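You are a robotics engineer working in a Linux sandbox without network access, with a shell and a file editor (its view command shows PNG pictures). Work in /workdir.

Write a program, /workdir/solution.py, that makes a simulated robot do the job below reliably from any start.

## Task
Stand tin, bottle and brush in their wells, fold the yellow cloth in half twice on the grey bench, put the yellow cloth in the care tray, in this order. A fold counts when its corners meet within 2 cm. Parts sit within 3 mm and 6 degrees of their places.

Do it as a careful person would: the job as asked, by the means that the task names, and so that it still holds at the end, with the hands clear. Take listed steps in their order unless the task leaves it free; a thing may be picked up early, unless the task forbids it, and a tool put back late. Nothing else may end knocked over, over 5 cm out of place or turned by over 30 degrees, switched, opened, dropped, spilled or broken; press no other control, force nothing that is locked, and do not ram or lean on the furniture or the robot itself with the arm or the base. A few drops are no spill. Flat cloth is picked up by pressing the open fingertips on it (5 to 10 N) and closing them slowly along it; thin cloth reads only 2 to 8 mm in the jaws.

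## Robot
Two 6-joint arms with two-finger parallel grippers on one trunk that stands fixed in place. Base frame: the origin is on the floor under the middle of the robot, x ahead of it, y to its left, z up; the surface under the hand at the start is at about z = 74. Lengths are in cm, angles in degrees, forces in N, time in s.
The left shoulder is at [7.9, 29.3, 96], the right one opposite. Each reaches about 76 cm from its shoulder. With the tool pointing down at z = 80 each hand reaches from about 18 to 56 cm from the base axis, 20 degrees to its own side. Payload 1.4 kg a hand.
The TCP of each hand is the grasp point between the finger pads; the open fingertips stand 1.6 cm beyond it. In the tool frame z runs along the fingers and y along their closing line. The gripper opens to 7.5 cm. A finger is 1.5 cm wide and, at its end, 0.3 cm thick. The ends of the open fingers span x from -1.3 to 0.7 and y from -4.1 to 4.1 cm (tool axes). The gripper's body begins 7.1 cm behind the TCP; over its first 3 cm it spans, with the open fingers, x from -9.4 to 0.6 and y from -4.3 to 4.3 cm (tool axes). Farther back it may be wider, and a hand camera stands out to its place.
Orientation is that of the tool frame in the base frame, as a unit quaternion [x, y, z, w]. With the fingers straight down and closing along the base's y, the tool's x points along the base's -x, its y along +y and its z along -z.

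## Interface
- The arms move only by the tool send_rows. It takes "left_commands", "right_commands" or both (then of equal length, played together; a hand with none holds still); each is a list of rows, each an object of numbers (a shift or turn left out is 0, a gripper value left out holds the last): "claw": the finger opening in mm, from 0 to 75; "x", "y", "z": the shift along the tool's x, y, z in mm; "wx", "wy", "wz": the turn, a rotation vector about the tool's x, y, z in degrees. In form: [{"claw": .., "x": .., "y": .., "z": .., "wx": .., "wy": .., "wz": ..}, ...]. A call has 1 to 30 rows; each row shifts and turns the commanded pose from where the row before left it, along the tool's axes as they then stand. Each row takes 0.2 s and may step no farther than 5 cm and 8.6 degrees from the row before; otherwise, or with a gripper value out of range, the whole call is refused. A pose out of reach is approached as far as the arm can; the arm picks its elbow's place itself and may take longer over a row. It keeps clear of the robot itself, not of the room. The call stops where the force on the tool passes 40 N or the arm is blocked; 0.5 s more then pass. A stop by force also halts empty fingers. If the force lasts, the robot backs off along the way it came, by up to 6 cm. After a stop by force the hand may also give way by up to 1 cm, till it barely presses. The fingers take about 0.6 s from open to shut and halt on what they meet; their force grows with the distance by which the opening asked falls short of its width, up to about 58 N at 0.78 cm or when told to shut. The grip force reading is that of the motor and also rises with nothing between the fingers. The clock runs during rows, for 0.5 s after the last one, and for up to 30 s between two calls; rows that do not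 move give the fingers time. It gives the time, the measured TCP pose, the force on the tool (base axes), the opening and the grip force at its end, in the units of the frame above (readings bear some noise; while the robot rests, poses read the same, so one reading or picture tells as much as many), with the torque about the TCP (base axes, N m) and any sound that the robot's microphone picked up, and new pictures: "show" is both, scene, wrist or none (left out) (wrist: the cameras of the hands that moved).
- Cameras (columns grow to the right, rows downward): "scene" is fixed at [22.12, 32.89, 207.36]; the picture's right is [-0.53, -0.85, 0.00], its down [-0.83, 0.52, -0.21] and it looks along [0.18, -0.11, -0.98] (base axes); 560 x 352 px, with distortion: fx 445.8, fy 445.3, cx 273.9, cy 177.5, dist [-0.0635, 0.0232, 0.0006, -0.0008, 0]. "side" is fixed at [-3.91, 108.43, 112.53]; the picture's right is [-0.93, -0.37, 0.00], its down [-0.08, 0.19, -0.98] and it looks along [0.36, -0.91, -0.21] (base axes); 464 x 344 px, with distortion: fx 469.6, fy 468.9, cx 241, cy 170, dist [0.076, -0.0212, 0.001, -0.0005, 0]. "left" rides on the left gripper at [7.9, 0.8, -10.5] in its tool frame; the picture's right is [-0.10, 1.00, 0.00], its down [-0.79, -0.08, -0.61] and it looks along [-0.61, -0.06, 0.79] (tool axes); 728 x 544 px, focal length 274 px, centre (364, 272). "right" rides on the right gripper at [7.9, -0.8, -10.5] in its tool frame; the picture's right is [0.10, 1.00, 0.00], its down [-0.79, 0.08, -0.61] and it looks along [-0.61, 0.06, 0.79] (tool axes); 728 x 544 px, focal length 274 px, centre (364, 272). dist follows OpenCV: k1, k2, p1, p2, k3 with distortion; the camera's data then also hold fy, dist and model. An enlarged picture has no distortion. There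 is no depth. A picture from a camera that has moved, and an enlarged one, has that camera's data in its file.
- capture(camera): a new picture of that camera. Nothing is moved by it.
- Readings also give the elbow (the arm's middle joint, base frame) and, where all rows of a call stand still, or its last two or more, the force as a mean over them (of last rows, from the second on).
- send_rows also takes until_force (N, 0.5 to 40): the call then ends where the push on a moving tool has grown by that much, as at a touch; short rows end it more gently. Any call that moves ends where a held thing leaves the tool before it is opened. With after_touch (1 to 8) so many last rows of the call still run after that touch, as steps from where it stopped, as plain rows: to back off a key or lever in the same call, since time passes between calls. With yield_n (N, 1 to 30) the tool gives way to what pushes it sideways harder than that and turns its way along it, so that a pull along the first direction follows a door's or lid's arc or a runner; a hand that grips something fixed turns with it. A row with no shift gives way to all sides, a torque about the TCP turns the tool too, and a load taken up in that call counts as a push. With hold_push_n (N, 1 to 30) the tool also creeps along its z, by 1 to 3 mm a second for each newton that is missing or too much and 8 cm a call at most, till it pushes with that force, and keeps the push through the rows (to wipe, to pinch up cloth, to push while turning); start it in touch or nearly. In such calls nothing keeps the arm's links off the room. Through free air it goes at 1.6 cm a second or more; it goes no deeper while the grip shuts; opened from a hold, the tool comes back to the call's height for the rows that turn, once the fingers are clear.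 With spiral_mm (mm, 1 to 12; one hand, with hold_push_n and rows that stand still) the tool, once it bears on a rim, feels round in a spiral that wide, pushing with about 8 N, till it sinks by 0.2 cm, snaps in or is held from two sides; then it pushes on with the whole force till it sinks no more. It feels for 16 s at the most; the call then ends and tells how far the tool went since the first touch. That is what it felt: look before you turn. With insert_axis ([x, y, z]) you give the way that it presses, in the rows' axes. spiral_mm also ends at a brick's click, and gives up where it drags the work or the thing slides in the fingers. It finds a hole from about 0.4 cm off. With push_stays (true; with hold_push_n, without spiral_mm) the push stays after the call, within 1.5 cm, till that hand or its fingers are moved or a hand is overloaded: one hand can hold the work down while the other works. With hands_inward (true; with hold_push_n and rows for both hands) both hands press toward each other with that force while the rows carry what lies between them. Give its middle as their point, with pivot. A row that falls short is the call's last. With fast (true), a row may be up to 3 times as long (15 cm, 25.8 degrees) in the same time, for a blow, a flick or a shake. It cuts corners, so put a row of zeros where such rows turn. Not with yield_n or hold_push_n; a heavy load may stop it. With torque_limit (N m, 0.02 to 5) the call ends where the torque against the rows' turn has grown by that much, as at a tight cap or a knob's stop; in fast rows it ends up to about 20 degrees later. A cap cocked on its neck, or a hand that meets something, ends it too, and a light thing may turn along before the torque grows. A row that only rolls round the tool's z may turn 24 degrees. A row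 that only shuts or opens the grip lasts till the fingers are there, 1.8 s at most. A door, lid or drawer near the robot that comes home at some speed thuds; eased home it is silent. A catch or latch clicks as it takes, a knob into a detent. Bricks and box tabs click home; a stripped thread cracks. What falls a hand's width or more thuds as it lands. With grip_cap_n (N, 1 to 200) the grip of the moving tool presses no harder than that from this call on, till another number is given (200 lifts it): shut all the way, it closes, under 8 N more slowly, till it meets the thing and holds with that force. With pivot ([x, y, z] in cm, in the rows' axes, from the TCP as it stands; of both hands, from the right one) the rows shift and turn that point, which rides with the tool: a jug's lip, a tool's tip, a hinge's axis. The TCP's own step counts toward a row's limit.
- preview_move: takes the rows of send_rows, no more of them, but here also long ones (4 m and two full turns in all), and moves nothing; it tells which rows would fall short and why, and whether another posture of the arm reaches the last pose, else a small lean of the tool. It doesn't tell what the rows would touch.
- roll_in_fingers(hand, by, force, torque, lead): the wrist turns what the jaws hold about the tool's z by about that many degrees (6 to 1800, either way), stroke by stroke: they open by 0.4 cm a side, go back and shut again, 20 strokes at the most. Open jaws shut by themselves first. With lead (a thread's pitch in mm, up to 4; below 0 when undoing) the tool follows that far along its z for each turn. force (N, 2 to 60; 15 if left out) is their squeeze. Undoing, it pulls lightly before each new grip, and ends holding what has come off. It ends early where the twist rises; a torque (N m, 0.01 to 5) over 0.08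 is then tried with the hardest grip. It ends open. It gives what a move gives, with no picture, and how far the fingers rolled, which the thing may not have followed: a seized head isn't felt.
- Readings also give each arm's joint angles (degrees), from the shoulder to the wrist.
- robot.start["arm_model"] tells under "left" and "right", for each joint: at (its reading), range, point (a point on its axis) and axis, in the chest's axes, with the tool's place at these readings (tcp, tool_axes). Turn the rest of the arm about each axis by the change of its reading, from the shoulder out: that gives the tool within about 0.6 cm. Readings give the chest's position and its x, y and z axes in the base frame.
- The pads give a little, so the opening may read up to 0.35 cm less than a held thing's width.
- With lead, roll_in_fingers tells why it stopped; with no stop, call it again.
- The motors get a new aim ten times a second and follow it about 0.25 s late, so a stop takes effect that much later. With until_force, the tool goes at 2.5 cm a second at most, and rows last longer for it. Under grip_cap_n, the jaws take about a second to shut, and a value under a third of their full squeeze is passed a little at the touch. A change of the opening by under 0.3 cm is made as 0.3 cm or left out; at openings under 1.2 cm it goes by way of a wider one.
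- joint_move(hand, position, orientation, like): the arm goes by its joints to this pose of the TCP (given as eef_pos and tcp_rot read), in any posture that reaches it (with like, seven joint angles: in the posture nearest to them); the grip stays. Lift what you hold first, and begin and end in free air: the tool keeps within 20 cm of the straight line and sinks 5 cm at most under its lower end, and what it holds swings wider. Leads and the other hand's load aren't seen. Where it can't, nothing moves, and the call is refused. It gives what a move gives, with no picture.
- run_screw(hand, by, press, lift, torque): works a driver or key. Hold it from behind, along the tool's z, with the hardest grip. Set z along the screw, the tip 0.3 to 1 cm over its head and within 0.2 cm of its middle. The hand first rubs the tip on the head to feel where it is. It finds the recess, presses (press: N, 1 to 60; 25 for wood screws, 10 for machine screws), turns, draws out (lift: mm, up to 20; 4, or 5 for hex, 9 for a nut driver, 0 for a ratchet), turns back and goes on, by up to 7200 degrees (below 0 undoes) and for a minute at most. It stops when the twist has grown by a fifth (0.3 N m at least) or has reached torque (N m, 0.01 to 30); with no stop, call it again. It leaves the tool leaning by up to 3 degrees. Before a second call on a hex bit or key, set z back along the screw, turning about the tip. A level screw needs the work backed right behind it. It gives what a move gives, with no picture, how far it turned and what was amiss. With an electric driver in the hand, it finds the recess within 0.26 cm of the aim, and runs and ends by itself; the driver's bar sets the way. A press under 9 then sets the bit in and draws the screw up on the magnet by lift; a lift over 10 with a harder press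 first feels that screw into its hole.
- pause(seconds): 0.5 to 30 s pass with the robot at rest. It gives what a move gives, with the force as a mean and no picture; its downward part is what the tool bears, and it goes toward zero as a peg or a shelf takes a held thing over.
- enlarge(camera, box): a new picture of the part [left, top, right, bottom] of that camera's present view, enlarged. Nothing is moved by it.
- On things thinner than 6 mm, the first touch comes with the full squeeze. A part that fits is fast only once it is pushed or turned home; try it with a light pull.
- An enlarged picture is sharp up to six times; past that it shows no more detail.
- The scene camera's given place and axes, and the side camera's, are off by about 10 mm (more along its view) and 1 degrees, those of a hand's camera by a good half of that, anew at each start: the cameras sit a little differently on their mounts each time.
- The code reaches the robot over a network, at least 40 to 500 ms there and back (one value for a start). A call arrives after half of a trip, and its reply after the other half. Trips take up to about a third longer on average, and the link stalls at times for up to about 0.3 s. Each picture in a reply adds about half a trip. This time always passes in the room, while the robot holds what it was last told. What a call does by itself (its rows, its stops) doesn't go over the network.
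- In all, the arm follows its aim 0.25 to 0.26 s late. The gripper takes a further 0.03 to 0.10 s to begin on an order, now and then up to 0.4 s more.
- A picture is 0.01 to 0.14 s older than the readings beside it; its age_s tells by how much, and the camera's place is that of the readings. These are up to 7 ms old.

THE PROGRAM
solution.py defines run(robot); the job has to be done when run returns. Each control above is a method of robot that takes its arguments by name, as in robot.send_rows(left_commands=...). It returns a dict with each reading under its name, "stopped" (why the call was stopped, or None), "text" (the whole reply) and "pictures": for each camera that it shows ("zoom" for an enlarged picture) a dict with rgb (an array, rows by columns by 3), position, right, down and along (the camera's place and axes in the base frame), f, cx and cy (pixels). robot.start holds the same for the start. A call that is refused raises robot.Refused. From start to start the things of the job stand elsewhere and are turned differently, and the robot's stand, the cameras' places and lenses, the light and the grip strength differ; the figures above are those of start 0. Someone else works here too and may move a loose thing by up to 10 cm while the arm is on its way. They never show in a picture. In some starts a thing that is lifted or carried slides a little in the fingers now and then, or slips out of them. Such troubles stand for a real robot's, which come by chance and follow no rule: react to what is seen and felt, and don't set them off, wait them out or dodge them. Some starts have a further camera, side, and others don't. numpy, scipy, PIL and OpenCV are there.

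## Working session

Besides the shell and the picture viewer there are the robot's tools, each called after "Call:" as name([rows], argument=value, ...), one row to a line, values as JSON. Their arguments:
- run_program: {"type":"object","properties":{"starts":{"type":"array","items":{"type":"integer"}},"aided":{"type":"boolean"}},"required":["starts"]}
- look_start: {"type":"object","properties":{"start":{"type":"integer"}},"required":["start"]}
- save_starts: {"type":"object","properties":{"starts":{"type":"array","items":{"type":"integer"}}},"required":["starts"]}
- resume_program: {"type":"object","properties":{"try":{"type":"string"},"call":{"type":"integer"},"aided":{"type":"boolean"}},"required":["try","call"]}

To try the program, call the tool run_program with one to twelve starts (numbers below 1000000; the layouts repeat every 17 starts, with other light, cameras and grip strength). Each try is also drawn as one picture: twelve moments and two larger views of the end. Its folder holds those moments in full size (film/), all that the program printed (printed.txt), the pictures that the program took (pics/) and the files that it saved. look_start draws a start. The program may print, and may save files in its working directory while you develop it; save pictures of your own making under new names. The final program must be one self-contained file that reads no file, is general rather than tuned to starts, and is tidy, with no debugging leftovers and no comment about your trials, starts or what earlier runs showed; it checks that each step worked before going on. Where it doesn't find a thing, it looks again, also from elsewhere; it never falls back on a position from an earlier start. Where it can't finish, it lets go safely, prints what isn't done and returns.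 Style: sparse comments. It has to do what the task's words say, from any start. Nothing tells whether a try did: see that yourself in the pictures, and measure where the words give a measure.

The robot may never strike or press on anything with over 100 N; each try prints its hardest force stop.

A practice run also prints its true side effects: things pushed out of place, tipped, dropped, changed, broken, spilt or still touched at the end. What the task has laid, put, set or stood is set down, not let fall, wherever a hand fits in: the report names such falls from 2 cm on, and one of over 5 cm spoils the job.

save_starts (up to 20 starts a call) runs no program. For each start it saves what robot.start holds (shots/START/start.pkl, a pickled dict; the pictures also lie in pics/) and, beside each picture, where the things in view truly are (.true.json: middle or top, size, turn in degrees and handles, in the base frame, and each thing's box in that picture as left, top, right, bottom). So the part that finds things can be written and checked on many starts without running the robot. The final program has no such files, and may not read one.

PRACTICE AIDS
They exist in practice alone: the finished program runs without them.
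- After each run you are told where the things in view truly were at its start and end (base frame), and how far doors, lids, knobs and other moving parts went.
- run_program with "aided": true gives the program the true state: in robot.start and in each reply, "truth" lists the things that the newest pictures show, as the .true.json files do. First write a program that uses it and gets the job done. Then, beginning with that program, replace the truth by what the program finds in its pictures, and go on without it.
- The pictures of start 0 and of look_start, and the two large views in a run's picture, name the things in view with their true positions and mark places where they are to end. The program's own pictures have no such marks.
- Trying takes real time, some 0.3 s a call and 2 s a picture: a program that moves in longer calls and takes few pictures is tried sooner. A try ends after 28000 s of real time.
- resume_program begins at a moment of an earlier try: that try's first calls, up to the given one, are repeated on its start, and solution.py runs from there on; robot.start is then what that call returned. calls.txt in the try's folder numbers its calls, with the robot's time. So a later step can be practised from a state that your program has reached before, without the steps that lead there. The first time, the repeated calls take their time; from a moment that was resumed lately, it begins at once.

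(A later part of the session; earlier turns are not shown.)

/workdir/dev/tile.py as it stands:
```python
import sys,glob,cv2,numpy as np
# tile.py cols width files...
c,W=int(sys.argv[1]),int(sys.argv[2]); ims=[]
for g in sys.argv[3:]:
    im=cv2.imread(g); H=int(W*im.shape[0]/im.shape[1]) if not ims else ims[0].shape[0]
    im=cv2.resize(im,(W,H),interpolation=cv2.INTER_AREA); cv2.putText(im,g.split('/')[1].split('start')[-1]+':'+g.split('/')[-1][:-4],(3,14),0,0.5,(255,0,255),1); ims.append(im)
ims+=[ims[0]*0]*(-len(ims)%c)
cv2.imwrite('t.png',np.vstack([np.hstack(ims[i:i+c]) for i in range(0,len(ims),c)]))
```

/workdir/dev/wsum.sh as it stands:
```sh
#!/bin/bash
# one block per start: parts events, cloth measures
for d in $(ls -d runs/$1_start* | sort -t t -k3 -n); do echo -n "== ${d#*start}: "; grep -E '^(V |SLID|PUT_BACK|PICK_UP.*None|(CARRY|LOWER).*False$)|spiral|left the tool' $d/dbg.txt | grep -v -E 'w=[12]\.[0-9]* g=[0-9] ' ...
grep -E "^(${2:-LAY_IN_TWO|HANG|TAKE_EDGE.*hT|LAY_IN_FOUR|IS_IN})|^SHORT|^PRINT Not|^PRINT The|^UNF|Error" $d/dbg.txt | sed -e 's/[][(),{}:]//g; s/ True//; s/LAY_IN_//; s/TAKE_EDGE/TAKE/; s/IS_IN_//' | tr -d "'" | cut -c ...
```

Call:
run_program(starts=[0,1,2,3,5,6,7,9,10,12,14,16], aided=true)

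```text
start 0: the program ran to its end; ended at 291 s after 225 calls; force stops 0; side effects: none; picture: runs/051_start0/film.png
truly, at the start (base frame, cm): green wax tin middle [28.4, 0.7, 75.2], turned -108.0 degrees; wooden polishing brush middle [29.3, -17.4, 75.4], turned 47.0 degrees; leather cream bottle middle [30.2, -25.4, 77.4], turned -87.0 degrees; yellow cloth middle [41.6, 27.6, 74.1], its own corners [[28.5, 45.5, 74.1], [23.9, 15.6, 74.1], [53.9, 10.4, 74.1], [58.4, 40.3, 74.1]], 100% lying open; grey bench top [63.8, 0.3, 74.0], turned -90.0 degrees; care tray top [47.5, -7.0, 74.6], turned -90.0 degrees; wooden care tray middle [47.5, -14.2, 75.2], turned -90.0 degrees
truly, at the end (base frame, cm): green wax tin middle [28.4, 0.7, 75.2], turned -108.0 degrees; wooden polishing brush middle [29.3, -17.4, 75.4], turned 47.0 degrees; leather cream bottle middle [30.2, -25.4, 77.4], turned -87.0 degrees; yellow cloth middle [48.5, -7.2, 75.3], its own corners [[38.9, -2.2, 75.2], [43.0, 0.0, 74.7], [40.1, -2.2, 75.2], [39.2, -1.6, 75.3]], 27% lying open; grey bench top [63.8, 0.3, 74.0], turned -90.0 degrees; care tray top [47.5, -7.0, 74.6], turned -90.0 degrees; wooden care tray middle [47.5, -14.2, 75.2], turned -90.0 degrees

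start 1: the program ran to its end; ended at 326 s after 229 calls; force stops 0; side effects: none; picture: runs/051_start1/film.png
truly, at the start (base frame, cm): green wax tin middle [38.7, -9.0, 75.2], turned -86.0 degrees; wooden polishing brush middle [40.3, -30.0, 75.4], turned 2.0 degrees; leather cream bottle middle [38.3, -39.3, 77.4], turned -66.0 degrees; yellow cloth middle [53.2, 15.3, 74.1], its own corners [[37.3, 30.7, 74.1], [37.8, 0.5, 74.1], [68.2, 0.4, 74.1], [67.6, 30.7, 74.1]], 100% lying open; grey bench top [73.7, -9.7, 74.0], turned -90.0 degrees; care tray top [57.5, -17.0, 74.6], turned -90.0 degrees; wooden care tray middle [57.5, -24.2, 75.2], turned -90.0 degrees
truly, at the end (base frame, cm): green wax tin middle [38.7, -9.0, 75.2], turned -86.0 degrees; wooden polishing brush middle [40.3, -30.0, 75.4], turned 2.0 degrees; leather cream bottle middle [38.3, -39.3, 77.4], turned -66.0 degrees; yellow cloth middle [60.2, -16.1, 75.4], its own corners [[51.1, -11.8, 75.4], [52.4, -9.5, 74.7], [55.8, -10.9, 75.0], [52.7, -10.2, 75.0]], 25% lying open; grey bench top [73.7, -9.7, 74.0], turned -90.0 degrees; care tray top [57.5, -17.0, 74.6], turned -90.0 degrees; glue brush middle [14.2, 70.6, 76.3], turned -170.0 degrees; white charger middle [27.7, 81.8, 86.6], turned -90.0 degrees; glue-caked board middle [-8.3, 79.6, 77.0], turned -179.0 degrees; wooden care tray middle [57.5, -24.2, 75.2], turned -90.0 degrees

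start 2: the program ran to its end; ended at 344 s after 222 calls; force stops 0; side effects: none; picture: runs/051_start2/film.png
truly, at the start (base frame, cm): green wax tin middle [35.9, -5.9, 75.2], turned -87.0 degrees; wooden polishing brush middle [34.9, -18.1, 75.4], turned 150.0 degrees; leather cream bottle middle [33.8, -34.1, 77.4], turned -108.0 degrees; yellow cloth middle [53.1, 21.5, 74.1], its own corners [[38.0, 37.8, 74.1], [36.9, 7.5, 74.1], [67.3, 5.8, 74.1], [68.4, 36.1, 74.1]], 100% lying open; grey bench top [68.7, -4.7, 74.0], turned -90.0 degrees; care tray top [52.5, -12.0, 74.6], turned -90.0 degrees; wooden care tray middle [52.5, -19.2, 75.2], turned -90.0 degrees
truly, at the end (base frame, cm): green wax tin middle [35.9, -5.9, 75.2], turned -87.0 degrees; wooden polishing brush middle [34.9, -18.1, 75.4], turned 150.0 degrees; leather cream bottle middle [33.8, -34.1, 77.4], turned -108.0 degrees; yellow cloth middle [34.8, 11.7, 74.7], its own corners [[28.0, 19.6, 74.6], [30.0, 21.0, 74.1], [28.1, 18.6, 74.8], [29.3, 18.9, 74.5]], 26% lying open; grey bench top [68.7, -4.7, 74.0], turned -90.0 degrees; care tray top [52.5, -12.0, 74.6], turned -90.0 degrees; glue brush middle [9.2, 75.6, 76.3], turned -170.0 degrees; white charger middle [22.7, 86.8, 86.6], turned -90.0 degrees; wooden care tray middle [52.5, -19.2, 75.2], turned -90.0 degrees
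truly, parts that move: brown mailer right front ear turns from 90 (shut) to 0 (open) degrees: -0 at the start, -0 to -0 on the way, -0 at the end; brown mailer front wall turns from 90 (shut) to 0 (open) degrees: 0 at the start, 0 to 0 on the way, 0 at the end; brown mailer right outer wall turns from 90 (shut) to 0 (open) degrees: -0 at the start, -0 to -0 on the way, -0 at the end; brown mailer right inner wall turns from 90 (shut) to 0 (open) degrees: 0 at the start, 0 to 0 on the way, 0 at the end

start 3: the program ran to its end; ended at 354 s after 234 calls; force stops 0; side effects: none; picture: runs/051_start3/film.png
truly, at the start (base frame, cm): green wax tin middle [37.1, -15.5, 75.2], turned -101.0 degrees; wooden polishing brush middle [39.1, -28.6, 75.4], turned -126.0 degrees; leather cream bottle middle [42.6, -36.1, 77.4], turned -73.0 degrees; yellow cloth middle [54.0, 18.8, 74.1], its own corners [[37.0, 33.1, 74.1], [39.7, 2.9, 74.1], [70.0, 5.0, 74.1], [67.3, 35.2, 74.1]], 100% lying open; grey bench top [73.7, -9.7, 74.0], turned -90.0 degrees; care tray top [57.5, -17.0, 74.6], turned -90.0 degrees; wooden care tray middle [57.5, -24.2, 75.2], turned -90.0 degrees
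truly, at the end (base frame, cm): green wax tin middle [37.1, -15.5, 75.2], turned -101.0 degrees; wooden polishing brush middle [39.1, -28.6, 75.4], turned -126.0 degrees; leather cream bottle middle [42.6, -36.1, 77.4], turned -73.0 degrees; yellow cloth middle [59.5, -16.3, 75.6], its own corners [[51.0, -13.2, 75.1], [53.6, -11.5, 74.8], [53.4, -9.2, 74.7], [51.2, -9.9, 75.0]], 24% lying open; grey bench top [73.7, -9.7, 74.0], turned -90.0 degrees; care tray top [57.5, -17.0, 74.6], turned -90.0 degrees; glue brush middle [14.2, 70.6, 76.3], turned -170.0 degrees; white charger middle [27.7, 81.8, 86.6], turned -90.0 degrees; crusted glue pot middle [-8.1, 79.6, 81.3], turned 180.0 degrees; glue-caked board middle [-8.3, 79.6, 77.0], turned -179.0 degrees; wooden care tray middle [57.5, -24.2, 75.2], turned -90.0 degrees

start 5: the program ran to its end; ended at 267 s after 205 calls; force stops 0; side effects: none; picture: runs/051_start5/film.png
truly, at the start (base frame, cm): green wax tin middle [39.3, -16.3, 75.2], turned -105.0 degrees; wooden polishing brush middle [40.0, -29.9, 75.4], turned 47.0 degrees; leather cream bottle middle [40.9, -39.4, 77.4], turned -84.0 degrees; yellow cloth middle [54.2, 11.4, 74.1], its own corners [[38.5, 27.0, 74.1], [38.6, -3.2, 74.1], [69.0, -3.7, 74.1], [68.9, 26.6, 74.1]], 100% lying open; grey bench top [73.7, -9.7, 74.0], turned -90.0 degrees; care tray top [57.5, -17.0, 74.6], turned -90.0 degrees
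truly, at the end (base frame, cm): green wax tin middle [39.3, -16.3, 75.2], turned -105.0 degrees; wooden polishing brush middle [40.0, -29.9, 75.4], turned 47.0 degrees; leather cream bottle middle [40.9, -39.4, 77.4], turned -84.0 degrees; yellow cloth middle [45.1, 6.6, 74.7], its own corners [[38.2, 14.2, 74.1], [41.9, 14.3, 74.1], [39.9, 14.4, 74.9], [39.2, 13.8, 74.3]], 26% lying open; grey bench top [73.7, -9.7, 74.0], turned -90.0 degrees; care tray top [57.5, -17.0, 74.6], turned -90.0 degrees; glue brush middle [14.2, 70.6, 76.3], turned -170.0 degrees; white charger middle [27.7, 81.8, 86.6], turned -90.0 degrees; crusted glue pot middle [-8.1, 79.6, 81.3], turned 180.0 degrees; glue-caked board middle [-8.3, 79.6, 77.0], turned -179.0 degrees

start 6: the program ran to its end; ended at 365 s after 243 calls; force stops 0; side effects: none; picture: runs/051_start6/film.png
truly, at the start (base frame, cm): green wax tin middle [35.3, -5.2, 75.2], turned -113.0 degrees; wooden polishing brush middle [34.1, -18.5, 75.4], turned -114.0 degrees; leather cream bottle middle [36.0, -28.0, 77.4], turned -86.0 degrees; yellow cloth middle [53.0, 25.0, 74.1], its own corners [[33.6, 35.8, 74.1], [42.0, 6.7, 74.1], [71.3, 14.5, 74.1], [63.0, 43.6, 74.1]], 100% lying open; grey bench top [68.8, 0.3, 74.0], turned -90.0 degrees; care tray top [52.5, -7.0, 74.6], turned -90.0 degrees; wooden care tray middle [52.5, -14.2, 75.2], turned -90.0 degrees
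truly, at the end (base frame, cm): green wax tin middle [35.3, -5.2, 75.2], turned -113.0 degrees; wooden polishing brush middle [34.1, -18.5, 75.4], turned -114.0 degrees; leather cream bottle middle [36.0, -28.0, 77.4], turned -86.0 degrees; yellow cloth middle [52.4, -8.1, 75.4], its own corners [[42.7, -4.5, 74.7], [44.6, -2.0, 74.7], [44.1, -5.3, 74.9], [42.7, -5.2, 75.1]], 25% lying open; grey bench top [68.8, 0.3, 74.0], turned -90.0 degrees; care tray top [52.5, -7.0, 74.6], turned -90.0 degrees

start 7: the program ran to its end; ended at 303 s after 226 calls; force stops 0; side effects: none; picture: runs/051_start7/film.png
truly, at the start (base frame, cm): green wax tin middle [39.6, -16.5, 75.2], turned -90.0 degrees; wooden polishing brush middle [39.1, -28.1, 75.4], turned 129.0 degrees; leather cream bottle middle [39.2, -36.9, 77.4], turned -101.0 degrees; yellow cloth middle [55.9, 14.1, 74.1], its own corners [[36.8, 25.4, 74.1], [44.4, -3.9, 74.1], [74.0, 3.2, 74.1], [66.4, 32.5, 74.1]], 100% lying open; grey bench top [73.7, -9.7, 74.0], turned -90.0 degrees; care tray top [57.5, -17.0, 74.6], turned -90.0 degrees
truly, at the end (base frame, cm): green wax tin middle [39.6, -16.5, 75.2], turned -90.0 degrees; wooden polishing brush middle [39.1, -28.1, 75.4], turned 129.0 degrees; leather cream bottle middle [39.2, -36.9, 77.4], turned -101.0 degrees; yellow cloth middle [57.5, -18.3, 75.5], its own corners [[51.4, -14.8, 76.2], [50.6, -11.5, 74.7], [50.5, -11.9, 74.7], [50.9, -11.0, 74.7]], 26% lying open; grey bench top [73.7, -9.7, 74.0], turned -90.0 degrees; care tray top [57.5, -17.0, 74.6], turned -90.0 degrees; glue brush middle [14.2, 70.6, 76.3], turned -170.0 degrees; white charger middle [27.7, 81.8, 86.6], turned -90.0 degrees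; crusted glue pot middle [-8.1, 79.6, 81.3], turned 180.0 degrees; glue-caked board middle [-8.3, 79.6, 77.0], turned -179.0 degrees; wooden care tray middle [57.5, -24.2, 75.2], turned -90.0 degrees

start 9: the program ran to its end; ended at 367 s after 225 calls; force stops 0; side effects: none; picture: runs/051_start9/film.png
truly, at the start (base frame, cm): green wax tin middle [27.8, -16.7, 75.2], turned -108.0 degrees; wooden polishing brush middle [30.3, -30.4, 75.4], turned 147.0 degrees; leather cream bottle middle [28.3, -40.7, 77.4], turned -88.0 degrees; yellow cloth middle [46.8, 11.5, 74.1], its own corners [[34.3, 29.8, 74.1], [28.7, 0.1, 74.1], [58.5, -6.1, 74.1], [64.0, 23.6, 74.1]], 100% lying open; grey bench top [63.7, -14.7, 74.0], turned -90.0 degrees; care tray top [47.5, -22.0, 74.6], turned -90.0 degrees; wooden care tray middle [47.5, -29.2, 75.2], turned -90.0 degrees
truly, at the end (base frame, cm): green wax tin middle [27.8, -16.7, 75.2], turned -108.0 degrees; wooden polishing brush middle [30.3, -30.4, 75.4], turned 147.0 degrees; leather cream bottle middle [28.3, -40.7, 77.4], turned -88.0 degrees; yellow cloth middle [47.8, -22.4, 75.2], its own corners [[40.2, -15.7, 74.8], [42.5, -14.1, 74.7], [41.7, -14.3, 74.7], [41.5, -14.4, 75.0]], 27% lying open; grey bench top [63.7, -14.7, 74.0], turned -90.0 degrees; care tray top [47.5, -22.0, 74.6], turned -90.0 degrees; glue brush middle [4.2, 65.6, 76.3], turned -170.0 degrees; wooden care tray middle [47.5, -29.2, 75.2], turned -90.0 degrees; crusted glue pot middle [-18.1, 74.6, 81.3], turned 180.0 degrees; glue-caked board middle [-18.3, 74.6, 77.0], turned -179.0 degrees; thread spool middle [15.4, 93.3, 79.6], turned 180.0 degrees

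start 10: the program ran to its end; ended at 371 s after 252 calls; force stops 1, the hardest at 40 N; side effects: none; picture: runs/051_start10/film.png
truly, at the start (base frame, cm): green wax tin middle [32.2, -11.1, 75.2], turned -94.0 degrees; wooden polishing brush middle [33.9, -24.1, 75.4], turned 65.0 degrees; leather cream bottle middle [33.9, -32.2, 77.4], turned -118.0 degrees; yellow cloth middle [47.7, 21.5, 74.1], its own corners [[38.1, 41.4, 74.1], [28.2, 12.8, 74.1], [56.7, 2.4, 74.1], [66.6, 31.0, 74.1]], 100% lying open; grey bench top [68.7, -4.7, 74.0], turned -90.0 degrees; care tray top [52.5, -12.0, 74.6], turned -90.0 degrees; wooden care tray middle [52.5, -19.2, 75.2], turned -90.0 degrees
truly, at the end (base frame, cm): green wax tin middle [32.2, -11.1, 75.2], turned -94.0 degrees; wooden polishing brush middle [33.9, -24.1, 75.4], turned 65.0 degrees; leather cream bottle middle [33.9, -32.2, 77.4], turned -118.0 degrees; yellow cloth middle [54.8, -12.4, 75.3], its own corners [[46.4, -4.7, 75.2], [51.3, -3.5, 74.7], [47.6, -6.5, 75.0], [47.2, -5.5, 75.1]], 28% lying open; grey bench top [68.7, -4.7, 74.0], turned -90.0 degrees; care tray top [52.5, -12.0, 74.6], turned -90.0 degrees; wooden care tray middle [52.5, -19.2, 75.2], turned -90.0 degrees
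truly, parts that move: brown mailer front wall turns from 90 (shut) to 0 (open) degrees: 0 at the start, 0 to 0 on the way, 0 at the end

start 12: the program ran to its end; ended at 333 s after 226 calls; force stops 0; side effects: none; picture: runs/051_start12/film.png
truly, at the start (base frame, cm): green wax tin middle [28.6, -11.1, 75.2], turned -91.0 degrees; wooden polishing brush middle [27.0, -20.4, 75.4], turned -164.0 degrees; leather cream bottle middle [27.4, -34.0, 77.4], turned -68.0 degrees; yellow cloth middle [40.5, 13.2, 74.1], its own corners [[24.7, 28.8, 74.1], [25.0, -1.5, 74.1], [55.3, -1.8, 74.1], [55.1, 28.5, 74.1]], 100% lying open; grey bench top [63.7, -9.7, 74.0], turned -90.0 degrees; care tray top [47.5, -17.0, 74.6], turned -90.0 degrees; wooden care tray middle [47.5, -24.2, 75.2], turned -90.0 degrees
truly, at the end (base frame, cm): green wax tin middle [28.6, -11.1, 75.2], turned -91.0 degrees; wooden polishing brush middle [27.0, -20.4, 75.4], turned -164.0 degrees; leather cream bottle middle [27.4, -34.0, 77.4], turned -68.0 degrees; yellow cloth middle [48.7, -17.4, 75.2], its own corners [[41.9, -9.5, 74.8], [44.9, -8.4, 74.7], [41.1, -11.3, 74.7], [41.0, -10.8, 74.8]], 27% lying open; grey bench top [63.7, -9.7, 74.0], turned -90.0 degrees; care tray top [47.5, -17.0, 74.6], turned -90.0 degrees; white charger middle [17.7, 81.8, 86.6], turned -90.0 degrees; wooden care tray middle [47.5, -24.2, 75.2], turned -90.0 degrees

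start 14: the program ran to its end; ended at 333 s after 201 calls; force stops 0; side effects: none; picture: runs/051_start14/film.png
truly, at the start (base frame, cm): green wax tin middle [34.4, -5.9, 75.2], turned -117.0 degrees; wooden polishing brush middle [36.1, -17.8, 75.4], turned -19.0 degrees; leather cream bottle middle [37.7, -32.2, 77.4], turned -96.0 degrees; yellow cloth middle [48.2, 19.6, 74.1], its own corners [[31.8, 34.5, 74.1], [33.3, 4.3, 74.1], [63.7, 5.2, 74.1], [62.1, 35.5, 74.1]], 100% lying open; grey bench top [68.7, -4.7, 74.0], turned -90.0 degrees; care tray top [52.5, -12.0, 74.6], turned -90.0 degrees; wooden care tray middle [52.5, -19.2, 75.2], turned -90.0 degrees
truly, at the end (base frame, cm): green wax tin middle [34.4, -5.9, 75.2], turned -117.0 degrees; wooden polishing brush middle [36.1, -17.8, 75.4], turned -19.0 degrees; leather cream bottle middle [37.7, -32.2, 77.4], turned -96.0 degrees; yellow cloth middle [38.6, 12.2, 74.7], its own corners [[31.6, 19.4, 74.1], [32.8, 19.7, 74.2], [33.0, 19.3, 74.4], [31.7, 18.8, 74.3]], 26% lying open; grey bench top [68.7, -4.7, 74.0], turned -90.0 degrees; care tray top [52.5, -12.0, 74.6], turned -90.0 degrees; glue brush middle [9.2, 75.6, 76.3], turned -170.0 degrees; white charger middle [22.7, 86.8, 86.6], turned -90.0 degrees; wooden care tray middle [52.5, -19.2, 75.2], turned -90.0 degrees

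start 16: the program ran to its end; ended at 368 s after 227 calls; force stops 0; side effects: none; picture: runs/051_start16/film.png
truly, at the start (base frame, cm): green wax tin middle [40.1, -14.1, 75.2], turned -82.0 degrees; wooden polishing brush middle [39.8, -29.2, 75.4], turned -110.0 degrees; leather cream bottle middle [41.8, -39.3, 77.4], turned -67.0 degrees; yellow cloth middle [57.4, 11.6, 74.1], its own corners [[41.8, 27.4, 74.1], [41.7, -2.9, 74.1], [72.0, -3.6, 74.1], [72.2, 26.6, 74.1]], 100% lying open; grey bench top [73.7, -14.7, 74.0], turned -90.0 degrees; care tray top [57.5, -22.0, 74.6], turned -90.0 degrees; wooden care tray middle [57.5, -29.2, 75.2], turned -90.0 degrees
truly, at the end (base frame, cm): green wax tin middle [40.1, -14.1, 75.2], turned -82.0 degrees; wooden polishing brush middle [39.8, -29.2, 75.4], turned -110.0 degrees; leather cream bottle middle [41.8, -39.3, 77.4], turned -67.0 degrees; yellow cloth middle [59.4, -22.8, 75.3], its own corners [[52.9, -14.4, 74.8], [56.1, -13.1, 74.7], [52.2, -16.6, 74.8], [51.5, -16.3, 74.7]], 28% lying open; grey bench top [73.7, -14.7, 74.0], turned -90.0 degrees; care tray top [57.5, -22.0, 74.6], turned -90.0 degrees; wooden care tray middle [57.5, -29.2, 75.2], turned -90.0 degrees
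```

```bash
cd /workdir && dev/wsum.sh 051 'TURNED|LAY_IN_TWO|LAY_IN_FOUR|TOWED|IS_IN' | grep -v SHORT
```

```text
== 0: V PINCH=tip TOW_HEIGHT=4.5|
TURNED 50 got 48 29.9 29.5 29.8 29.9 1.1 3.3
TURNED 50 got 47 30.1 28.8 30.2 29.7 -0.6 -0.2
TWO 0.7 -0.5 0.5 0.7 0.1 0.1
FOUR hT 3.0 -4.1 2.0 hB 3.5 -2.9 1.4 fT 2.5 -3.8 0.9 max 5.5 dir -98
TOWED hT 1.5 -3.8 0.6 hB 2.1 -2.9 0.4 fT 2.2 -4.2 0.4 max 4.8
TRAY hT 1.6 -3.8 0.6 hB 2.2 -2.9 0.5 fT 2.2 -4.1 0.5 max 4.7 at -7.2 12.7 1.1
== 1: V PINCH=tip TOW_HEIGHT=8|
TURNED 45 got 44 30.1 29.6 29.8 30.2 1.2 3.7
TURNED 46 got 44 30.1 29.5 30.2 29.9 -0.3 0.2
TWO 0.8 -0.1 0.4 0.3 0.2 0.2
FOUR hT 0.7 0.3 0.3 hB 2.3 3.5 0.3 fT 2.5 -1.9 0.8 max 5.5 dir -100
TOWED hT 0.6 0.5 0.7 hB 1.4 3.4 0.3 fT 2.4 -1.3 0.6 max 4.8
TRAY hT 0.7 0.3 0.3 hB 1.4 3.4 0.3 fT 2.3 -1.3 0.7 max 4.8 at -4.5 13.6 1.0
== 2: V PINCH=side TOW_HEIGHT=4.5|
TURNED 47 got 45 30.1 29.6 29.9 30.2 1.4 3.5
TURNED 47 got 45 30.1 29.4 30.2 29.9 -0.1 0.3
TWO 1.3 0.4 0.2 -0.6 1.4 -0.1
FOUR hT 1.9 -0.7 0.5 hB 2.4 -1.9 0.7 fT 1.5 -2.1 0.4 max 3.2 dir -99
PRINT Not done put the cloth in the tray a place is out of the right arms reach.
== 3: V PINCH=tip TOW_HEIGHT=24|
TURNED 43 got 42 30.1 29.7 30.0 30.1 1.0 3.6
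TURNED 44 got 40 30.2 29.2 30.2 29.9 -0.7 0.2
TWO 0.3 -0.2 0.5 0.6 -0.1 0.4
FOUR hT 2.5 -2.1 0.8 hB 3.1 -1.5 0.6 fT 1.5 -2.2 0.6 max 3.5 dir -99
TOWED hT -1.6 -2.3 0.0 hB -2.2 -0.1 -0.2 fT 1.7 -2.6 0.3 max 4.7
TRAY False hT -1.6 -2.4 0.2 hB -2.3 -0.2 -0.1 fT 1.7 -2.6 0.3 max 4.7 at -5.2 13.2 0.9
PRINT Not done put the cloth in the tray the cloth does not lie within the tray.
== 5: V PINCH=side TOW_HEIGHT=8|
TURNED 46 got 46 30.2 30.3 30.1 30.1 1.2 3.5
TURNED 46 got 45 30.2 30.1 30.3 30.0 -0.3 -0.2
TWO 0.8 -0.3 0.4 0.4 0.4 0.3
FOUR hT 0.6 -2.7 0.2 hB -0.1 -2.0 0.8 fT 0.2 -3.7 0.0 max 3.7 dir -91
PRINT Not done put the cloth in the tray the cloth is out of the right arms reach.
== 6: V PINCH=tip TOW_HEIGHT=4.5|
TURNED 38 got 34 30.0 29.5 29.2 30.3 1.4 3.4
TURNED 40 got 40 30.2 29.4 30.2 30.0 -0.4 -0.1
TWO 0.4 -0.5 0.3 0.9 0.1 0.2
FOUR hT 2.8 -1.9 0.8 hB 2.9 -1.2 0.3 fT 1.6 -2.3 0.3 max 3.5 dir -95
TOWED hT 3.3 -1.8 0.8 hB 3.3 -0.4 0.3 fT 2.5 -1.9 0.4 max 3.8
TRAY hT 3.2 -1.9 0.4 hB 3.3 -0.5 0.2 fT 2.5 -1.9 0.0 max 3.7 at -9.0 9.9 0.8
== 7: V PINCH=tip TOW_HEIGHT=24|
TURNED 38 got 36 29.7 29.6 29.6 30.2 1.2 4.1
TURNED 39 got 39 30.1 29.7 30.3 29.9 -0.2 -0.4
TWO 0.6 -0.2 0.4 0.4 0.1 0.2
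FOUR hT 1.9 -1.8 0.9 hB 2.0 -2.0 0.1 fT 1.2 -1.6 0.3 max 2.8 dir -102
TOWED hT -0.3 0.3 0.0 hB 0.4 -0.1 0.0 fT 3.4 0.7 1.7 max 4.1
TRAY hT -0.5 0.3 0.0 hB 0.4 -0.1 0.0 fT 3.3 0.8 1.5 max 4.1 at -6.7 11.9 1.1
== 9: V PINCH=tip TOW_HEIGHT=8|
TURNED 51 got 49 30.2 29.8 29.9 30.2 1.5 3.6
TURNED 51 got 48 30.0 29.4 30.3 29.8 0.0 -0.0
TWO 0.3 -0.2 0.3 0.5 0.0 0.2
FOUR hT -0.2 -0.5 0.6 hB 0.1 -0.2 0.1 fT 1.9 -2.1 0.0 max 2.8 dir -100
TOWED hT 0.3 -1.1 0.3 hB 0.2 -0.8 0.0 fT 1.6 -2.3 0.1 max 2.8
TRAY hT 0.3 -1.0 0.3 hB 0.2 -0.8 0.0 fT 1.6 -2.3 0.1 max 2.8 at -6.0 14.6 0.8
== 10: V PINCH=tip TOW_HEIGHT=4.5|
TURNED 56 got 52 29.9 30.0 30.2 29.9 0.7 3.7
TURNED 29 got 28 29.9 30.0 30.0 30.2 0.8 3.1
TURNED 30 got 29 30.1 29.8 30.2 30.0 -0.4 -0.1
TWO 0.4 -0.2 0.3 0.5 0.1 0.2
FOUR hT 3.0 -3.8 0.6 hB 4.1 -3.7 0.5 fT 2.5 -4.5 0.5 max 5.5 dir -99
TOWED hT 2.0 -4.1 0.5 hB 3.1 -3.7 0.3 fT 1.2 -4.9 0.6 max 5.1
TRAY False hT 2.0 -4.1 0.4 hB 3.0 -3.7 0.3 fT 1.2 -4.9 0.5 max 5.1 at -4.4 14.2 1.0
PRINT Not done put the cloth in the tray the cloth does not lie within the tray.
== 12: V PINCH=tip TOW_HEIGHT=4.5|
TURNED 46 got 45 30.1 29.8 30.0 30.2 0.9 4.0
TURNED 45 got 45 30.1 29.6 30.2 30.0 -0.6 -0.3
TWO 0.8 -0.3 0.3 0.3 0.1 0.3
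FOUR hT 3.0 -2.8 0.3 hB 3.8 -3.2 0.0 fT 2.0 -2.5 0.3 max 4.9 dir -110
TOWED hT 2.3 -3.8 0.1 hB 2.9 -3.8 0.0 fT 1.2 -3.0 0.1 max 4.8
TRAY hT 2.4 -3.9 0.1 hB 2.9 -3.8 0.0 fT 1.1 -3.0 0.1 max 4.8 at -5.3 14.2 0.8
== 14: V PINCH=side TOW_HEIGHT=4.5|
TURNED 45 got 43 30.2 29.9 30.1 30.2 0.8 3.3
TURNED 46 got 42 30.0 29.8 30.4 29.8 -0.4 0.7
TWO 0.4 -0.7 0.2 0.7 -0.0 0.3
FOUR hT 1.0 -1.0 0.1 hB 0.4 0.2 0.2 fT 0.4 -1.2 -0.1 max 1.4 dir -95
PRINT Not done put the cloth in the tray the cloth is out of the right arms reach.
== 16: V PINCH=tip TOW_HEIGHT=4.5|
TURNED 46 got 43 30.0 29.3 29.6 30.2 1.4 4.4
TURNED 46 got 44 30.0 29.3 30.1 30.0 -0.2 -0.0
TWO 0.2 -0.2 0.4 0.4 0.1 0.3
FOUR hT 2.9 -3.9 0.2 hB 3.5 -3.8 0.2 fT 1.6 -3.0 0.3 max 5.2 dir -114
TOWED hT 3.3 -4.5 0.0 hB 3.5 -3.8 0.1 fT 1.3 -3.2 0.1 max 5.6
TRAY hT 3.2 -4.6 0.0 hB 3.5 -3.9 0.1 fT 1.3 -3.2 0.1 max 5.6 at -4.3 14.1 0.8
```

```bash
cd /workdir && dev/wsum.sh 051 'STRIP|TAKE_EDGE|HANG|TURN_STRIP' | grep -v "SHORT\|PRINT"; ls runs/051_start0/pics | wc -l; cat dev/after2.py
```

```text
== 0: V PINCH=tip TOW_HEIGHT=4.5|
STRIP far 14.6 14.3 14.2 near -0.4 -0.9 -0.3 Bdrag 0.0 -0.1
TAKE 0.26 from tip -2.2 -2.3 0.6 -0.5 -2.8 0.2
HANG free 0.5 -0.5 0.7 held -0.0 2.1 0.8 dragged -3.7 -2.7 1.0
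TURN_STRIP_OVER 1.0 1.3 free 2.4 -3.9 1.0
== 1: V PINCH=tip TOW_HEIGHT=8|
STRIP far 14.6 14.3 14.3 near -0.3 -0.6 -0.0 Bdrag 0.0 0.0
TAKE 0.34 from tip -2.1 -3.0 0.1 -2.1 -2.6 0.1
HANG free 1.5 0.2 1.7 held 0.7 1.0 0.1 dragged -1.9 -2.4 0.9
TURN_STRIP_OVER 1.9 1.6 free 2.2 -2.2 0.9
== 2: V PINCH=side TOW_HEIGHT=4.5|
STRIP far 14.4 14.0 14.0 near -0.5 -0.9 -0.3 Bdrag 0.0 -0.0
TAKE 0.24 from tip -0.6 -2.2 2.8 -0.3 -3.5 1.0
HANG free -0.7 -0.4 1.5 held 1.1 0.3 2.2 dragged -1.3 -1.9 0.7
TURN_STRIP_OVER -3.3 -1.3 free 1.8 -1.4 0.8
TAKE 0.49 hT 2.1 -0.4 0.5 hB 2.7 -1.5 0.7 fT 1.7 -1.7 0.5 max 3.1
== 3: V PINCH=tip TOW_HEIGHT=24|
STRIP far 14.8 14.4 14.5 near 0.0 -0.2 0.3 Bdrag 0.0 0.0
TAKE 0.39 from tip -1.4 -3.4 1.2 -1.2 -3.1 -0.1
HANG free -0.8 0.0 1.1 held -0.4 0.0 1.1 dragged -1.9 -1.6 0.9
TURN_STRIP_OVER 1.2 0.5 free 1.4 -2.0 0.9
== 5: V PINCH=side TOW_HEIGHT=8|
STRIP far 14.2 13.8 14.2 near -0.7 -1.1 -0.4 Bdrag 0.0 0.1
TAKE 0.29 from tip -2.0 -3.0 0.7 -1.7 -2.0 0.8
HANG free -1.5 -1.0 -0.2 held 0.3 1.4 1.0 dragged -2.1 0.0 0.9
TURN_STRIP_OVER 4.1 -0.8 free -0.3 -2.1 0.9
== 6: V PINCH=tip TOW_HEIGHT=4.5|
STRIP far 14.6 14.2 14.1 near -0.4 -0.8 -0.2 Bdrag 0.0 -0.0
TAKE 0.31 from tip -0.6 -3.0 1.8 -0.8 -2.4 1.5
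HANG free -0.7 0.5 1.2 held -0.9 -0.8 0.2 dragged -1.9 -1.7 0.9
TURN_STRIP_OVER -0.0 0.6 free 1.5 -2.1 0.9
== 7: V PINCH=tip TOW_HEIGHT=24|
STRIP far 14.6 14.3 14.6 near -0.3 -0.7 -0.0 Bdrag 0.0 0.0
TAKE 0.29 from tip -2.1 -2.2 1.3 -2.1 -2.3 1.1
HANG free -1.8 -2.4 0.4 held 0.8 0.1 0.8 dragged -1.5 -1.0 0.8
TURN_STRIP_OVER 3.4 0.2 free 0.9 -1.5 0.8
== 9: V PINCH=tip TOW_HEIGHT=8|
STRIP far 14.3 13.8 13.9 near -0.6 -0.9 -0.4 Bdrag 0.0 0.0
TAKE 0.25 from tip -2.3 -2.4 1.3 -1.8 -2.2 1.2
HANG free 0.0 -0.5 1.5 held -1.3 -0.2 0.7 dragged -1.6 -1.9 1.0
TURN_STRIP_OVER 0.7 1.4 free 1.8 -1.8 1.0
== 10: V PINCH=tip TOW_HEIGHT=4.5|
STRIP far 14.6 nan 14.4 near -0.3 -0.6 -0.1 Bdrag -0.1 0.0
TAKE 0.34 from tip -1.7 -3.0 1.5 -0.8 -3.4 -0.0
HANG free -6.3 -2.7 1.4 held 0.0 0.4 1.7 dragged -4.1 -2.3 1.2
TURN_STRIP_OVER 1.3 1.0 free 2.2 -4.2 1.2
== 12: V PINCH=tip TOW_HEIGHT=4.5|
STRIP far 14.6 14.1 14.3 near -0.3 -0.7 -0.1 Bdrag 0.0 0.0
TAKE 0.22 from tip -1.9 -2.5 1.4 -2.1 -2.4 1.5
HANG free -0.6 -0.7 1.5 held 0.2 0.5 0.4 dragged -2.3 -1.9 0.9
TURN_STRIP_OVER 1.0 1.4 free 1.8 -2.4 0.9
== 14: V PINCH=side TOW_HEIGHT=4.5|
STRIP far 14.2 13.7 14.0 near -0.5 -0.9 -0.4 Bdrag 0.0 0.0
TAKE 0.31 from tip -1.8 -3.3 1.2 -0.5 -3.1 0.1
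HANG free -0.3 -2.6 -0.4 held -0.3 1.2 1.4 dragged -0.9 -0.3 0.4
TURN_STRIP_OVER 0.7 0.3 free 0.3 -1.0 0.5
== 16: V PINCH=tip TOW_HEIGHT=4.5|
STRIP far 14.5 14.0 14.0 near -0.5 -0.8 -0.2 Bdrag 0.0 0.0
TAKE 0.34 from tip -2.0 -2.8 1.9 -0.7 -2.6 1.9
HANG free -0.5 -0.2 2.2 held 0.2 1.7 0.3 dragged -2.2 -2.2 0.8
TURN_STRIP_OVER 0.7 -0.0 free 2.0 -2.5 0.8
102
import sys,glob,re,subprocess
# after2.py run starts tag:offset,... cols width : zoom pictures by their order in the log
run,starts,spec,cols,w=sys.argv[1:6]; fs=[]
for s in starts.split(','):
    d=f'runs/{run}_start{s}'; z=sorted(glob.glob(d+'/pics/*_zoom.png')); n=0; at={}
    for l in open(d+'/dbg.txt'):
        if ' enlarge ' in l: n+=1
        elif not l.startswith(' '): at.setdefault(l.split(' ')[0],[]).append(n-1)
    for t in spec.split(','):
        t,k,o=(t.split(':')+['0','0'])[:3]
        try: fs.append(z[at[t][int(k)]+int(o)])
        except Exception: fs.append(z[0])
subprocess.run(['python3','dev/tile.py',cols,w]+fs)
```

```bash
cd /workdir && python3 dev/after2.py 051 0,3,12,16 HANG:0:0,TURN_STRIP_OVER:0:0,LAY_IN_FOUR:0:-1,LAY_IN_FOUR:0:0 4 400
```

```text
(no output)
```

View /workdir/t.png

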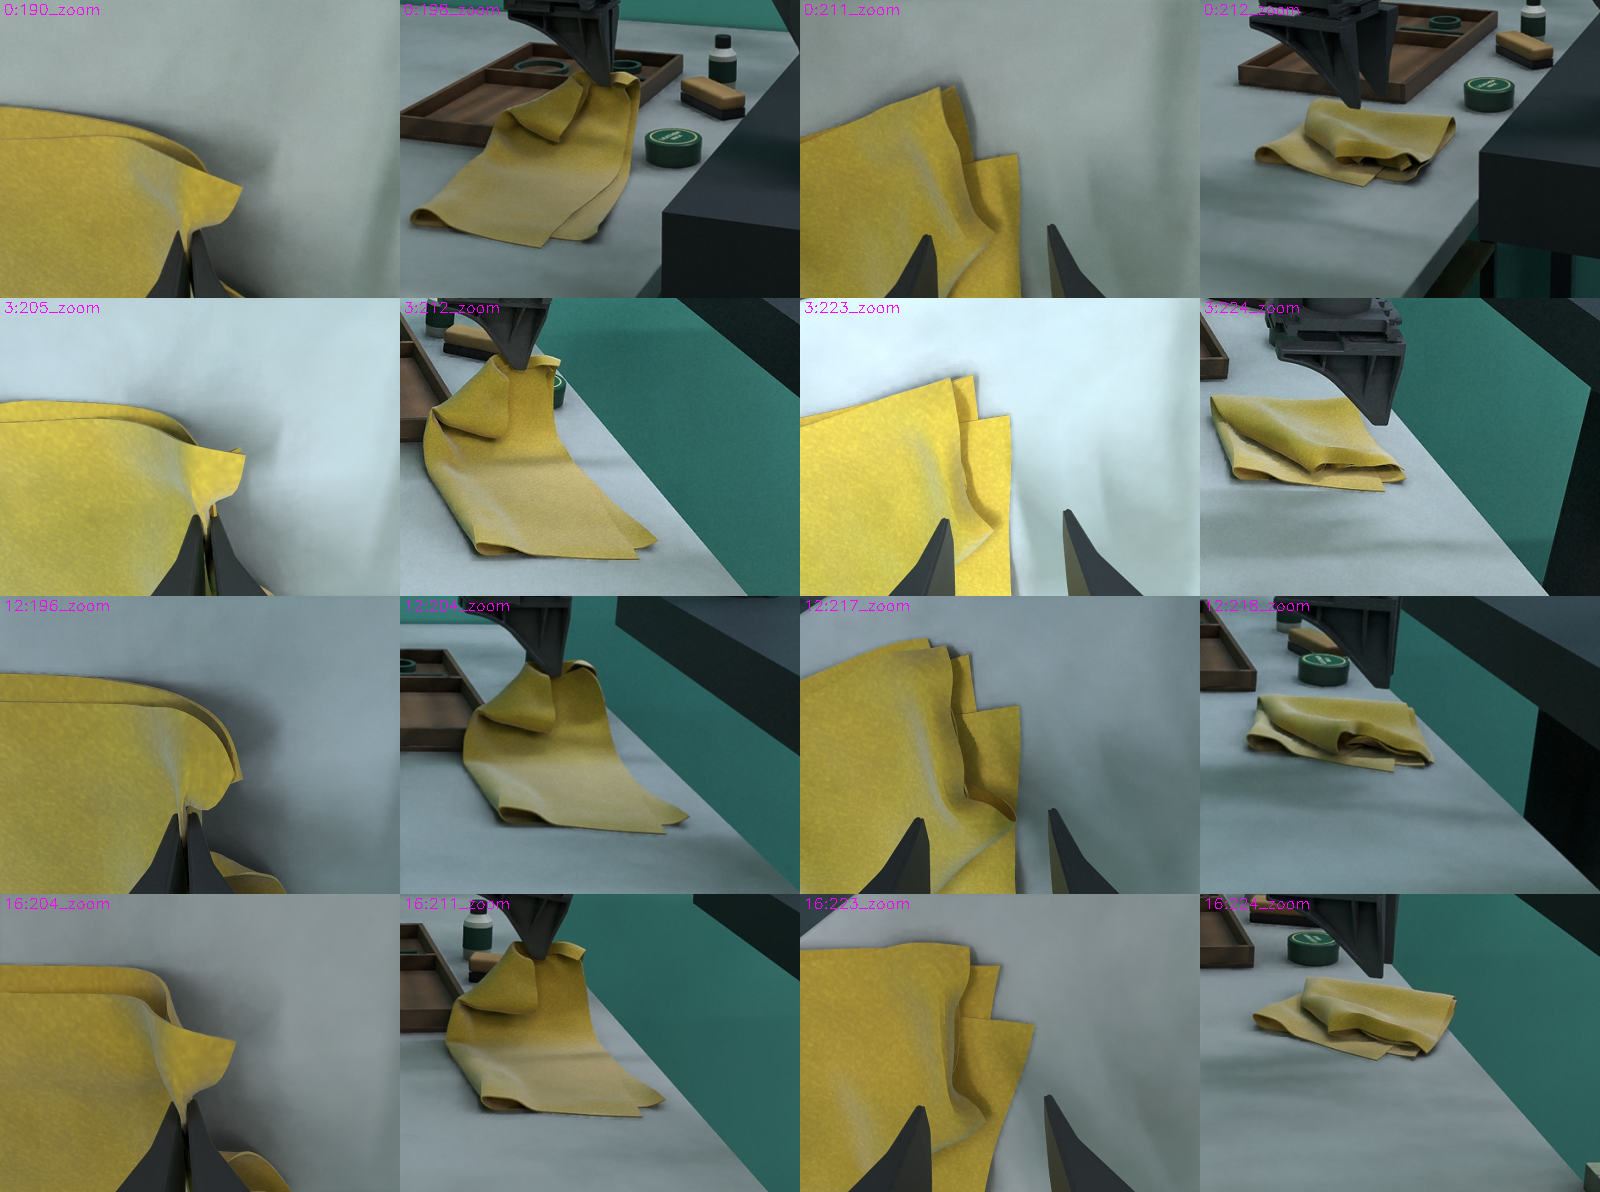

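```bash
cd /workdir && for s in 3 7 9; do grep -E "^(TURNED|LAY_IN|STRIP|TAKE_|HANG|TURN_STRIP|IS_IN)" runs/049_start$s/dbg.txt | sed -e 's/[][(),{}:]//g' | tr -d "'" | cut -c1-170; echo; done; dev/wsum.sh 048 'LAY_IN_TWO|HANG|TURN_STRIP' | grep -v "SHORT\|PRINT" | head -50 | cut -c1-100
```

```text
TURNED 40.9 30.0 29.2 28.0 30.3 -1.1 -1.5
TURNED 65.1 30.0 21.6 30.2 30.2 -2.9 -2.3
TAKE_CORNERS True 0.28 0.28 0.3 1.9 4.3 -0.6 -2.5 3.5
LAY_IN_TWO True 0.9 -0.3 0.4 -0.0 -0.1 0.2
STRIP far 14.3 nan 14.0 near -0.5 -0.9 -0.2 Bdrag -0.1 0.0
TAKE_EDGE True 0.28 from tip -1.5 -2.2 0.9 -1.0 -2.6 0.8
HANG free -0.5 -0.7 0.1 held 0.0 0.1 1.1 dragged -0.5 -0.2 -0.1
TURN_STRIP_OVER -1.5 -1.0 free 0.1 -0.5 0.0
LAY_IN_FOUR hT 0.9 -0.1 0.8 hB 0.5 0.7 0.4 fT 0.1 -0.6 0.0 max 1.4 dir -92
TAKE_EDGE True 0.28 hT 1.9 -0.0 0.9 hB 0.5 0.5 0.6 fT 0.2 -0.6 -0.1 max 2.1
IS_IN_TRAY True hT 2.1 0.3 0.5 hB 0.1 0.5 0.8 fT -0.1 -0.6 -0.1 max 2.5 at -7.9 13.2 1.2

TURNED 47.9 29.9 29.7 26.7 30.3 -0.4 -1.2
TURNED 68.5 30.2 21.8 30.1 30.3 -2.7 -2.0
TAKE_CORNERS True 0.23 0.29 -0.1 2.0 4.4 -0.2 -2.4 3.2
LAY_IN_TWO True 1.0 -0.5 0.7 0.6 -0.1 0.3
STRIP far 14.4 14.3 14.2 near -0.5 -0.9 -0.2 Bdrag -0.2 0.0
TAKE_EDGE True 0.31 from tip -1.6 -3.0 1.3 0.2 -3.2 -0.2
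HANG free 0.5 -0.8 0.7 held 0.1 -0.6 2.5 dragged -0.8 -0.9 0.2
TURN_STRIP_OVER -1.4 -0.0 free 0.9 -0.9 0.2
LAY_IN_FOUR hT 1.0 -0.3 0.7 hB 0.8 0.1 0.8 fT 0.9 -1.1 0.1 max 1.4 dir -89
TAKE_EDGE True 0.58 hT 1.2 -0.2 0.7 hB 0.8 0.3 0.9 fT 1.3 -1.1 0.0 max 1.7
IS_IN_TRAY True hT 1.0 -0.3 0.7 hB 0.5 0.1 0.8 fT 0.9 -1.3 0.1 max 1.6 at -7.0 13.3 1.2

TURNED 37.1 30.2 30.1 25.4 30.3 -0.6 -2.3
TURNED 66.0 30.0 23.3 30.1 30.3 -2.3 -1.6
TURNED -260.5 30.0 18.6 30.0 30.2 -1.8 -2.2
TURNED -224.1 29.9 14.8 30.1 29.6 -0.2 -2.1
TAKE_CORNERS False 4.43 4.43 1.8 -4.8 0.1 8.4 0.8 0.5
TAKE_CORNERS True 0.23 0.23 -3.2 -27.2 4.1 25.2 -6.0 0.1
LAY_IN_TWO True 0.8 -29.5 0.3 -0.2 -29.7 0.0
STRIP far 25.4 nan nan near nan nan nan Bdrag -8.2 0.0
TAKE_EDGE True 0.29 from tip 25.6 -2.9 -2.2 -1.5 -3.4 1.2
HANG free -6.2 -6.0 -27.0 held 0.0 -1.7 -27.9 dragged -6.9 20.2 -7.5
TURN_STRIP_OVER 2.7 -21.7 free -20.4 -5.0 -7.8
LAY_IN_FOUR hT -0.5 1.7 -0.2 hB 0.4 -1.7 1.0 fT -0.9 -0.6 -0.2 max 3.7 dir -93
TAKE_EDGE True 0.65 hT -1.5 0.7 -2.3 hB -0.1 0.5 0.6 fT -0.3 -2.0 -1.1 max 3.2
IS_IN_TRAY True hT 10.7 2.0 0.7 hB 0.2 0.1 0.2 fT -1.5 2.2 0.0 max 12.2 at 3.4 14.5 0.9

== 0: V ASIDE=0.1 END_INSET=4.5 TOW_HEIGHT=5 BPAT=0|
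TWO -1.0 -0.5 0.0 0.8 0.3 0.5
HANG free 8.3 0.9 3.0 held -3.1 -2.3 0.3 dragged 11.3 -2.9 -0.1
TURN_STRIP_OVER -2.0 2.0 free 3.2 11.3 -0.1
== 1: V ASIDE=0.7 END_INSET=4.5 TOW_HEIGHT=16 BPAT=0|
TWO 0.7 0.8 0.3 -0.2 1.2 0.3
HANG free 2.3 -1.5 2.8 held 0.2 1.4 0.2 dragged -1.0 -3.2 0.0
TURN_STRIP_OVER 2.0 2.1 free 3.1 -1.3 0.0
== 2: V ASIDE=1.2 END_INSET=4.5 TOW_HEIGHT=5 BPAT=0|
TWO 0.4 1.0 0.0 -0.9 1.6 0.0
HANG free -6.6 3.3 9.2 held -11.5 3.7 19.5 dragged -11.1 -3.7 7.5
TURN_STRIP_OVER 11.1 8.2 free 9.3 -11.2 0.8
== 3: V ASIDE=0.1 END_INSET=5.0 TOW_HEIGHT=16 BPAT=0|SLIP#136|
TWO -0.6 -0.2 0.1 0.4 0.4 0.3
HANG free 3.4 -2.0 0.5 held -2.1 -0.2 2.2 dragged 1.7 -0.0 -0.3
TURN_STRIP_OVER -2.1 -0.7 free 0.2 1.8 -0.3
== 4: V ASIDE=0.7 END_INSET=5.0 TOW_HEIGHT=5 BPAT=0|
TWO 0.3 0.7 0.1 -0.1 1.3 0.3
HANG free -5.3 -2.5 7.6 held -14.9 1.7 17.7 dragged -5.3 -4.3 5.8
TURN_STRIP_OVER 7.6 7.1 free 7.5 -5.8 0.0
== 5: V ASIDE=1.2 END_INSET=5.0 TOW_HEIGHT=16 BPAT=0|
TWO 0.5 1.1 0.1 -0.3 1.7 0.6
HANG free -6.1 -2.7 7.7 held -13.7 1.9 19.1 dragged -6.3 -2.2 6.4
TURN_STRIP_OVER 8.3 7.0 free 7.9 -6.6 0.0
HANG free -5.5 -2.4 7.7 held -14.4 -0.7 18.9 dragged -5.9 -2.8 6.4
TURN_STRIP_OVER 8.3 7.1 free 7.7 -6.4 -0.1
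HANG free -5.2 -2.0 7.4 held -14.5 1.0 19.2 dragged -6.1 -3.7 6.2
TURN_STRIP_OVER 8.2 7.1 free 7.8 -6.4 -0.3
== 6: V ASIDE=0.1 END_INSET=4.5 TOW_HEIGHT=5 BPAT=1.5|
TWO -1.5 -0.6 0.0 0.2 0.2 0.2
HANG free 0.9 -2.2 0.3 held -1.9 -0.5 0.8 dragged -0.5 -0.6 -0.1
TURN_STRIP_OVER 1.1 -0.5 free 0.6 -0.5 -0.1
== 7: V ASIDE=0.7 END_INSET=4.5 TOW_HEIGHT=16 BPAT=1.5|
TWO 0.2 0.6 0.0 -0.0 1.2 0.3
HANG free -0.6 -0.6 1.9 held -1.0 -0.4 0.3 dragged -0.7 -1.8 0.1
TURN_STRIP_OVER 4.8 -0.9 free 1.9 -0.9 0.2
== 8: V ASIDE=1.2 END_INSET=4.5 TOW_HEIGHT=5 BPAT=1.5|
TWO -0.1 1.0 0.1 -0.6 1.8 0.5
HANG free -6.2 3.9 8.7 held -16.4 -0.8 17.8 dragged -11.8 -6.3 7.2
TURN_STRIP_OVER 11.8 7.5 free 9.3 -12.2 1.2
== 9: V ASIDE=0.1 END_INSET=5.0 TOW_HEIGHT=16 BPAT=1.5|SLIP#194|
TWO -1.3 -0.4 0.0 -0.2 0.6 0.1
HANG free 1.0 -1.1 0.3 held -1.6 0.3 1.1 dragged -0.2 -0.3 -0.2
TURN_STRIP_OVER 1.4 -1.3 free 0.3 -0.2 -0.2
== 10: V ASIDE=0.7 END_INSET=5.0 TOW_HEIGHT=5 BPAT=1.5|
TWO -0.5 0.3 0.0 -0.6 1.0 0.0
HANG free 4.8 1.3 0.8 held -1.0 0.1 0.5 dragged 1.9 -1.1 0.0
TURN_STRIP_OVER -1.6 -0.0 free 1.1 1.8 0.0
== 11: V ASIDE=1.2 END_INSET=5.0 TOW_HEIGHT=16 BPAT=1.5|
TWO 0.3 1.1 0.1 -0.5 1.7 0.4
```

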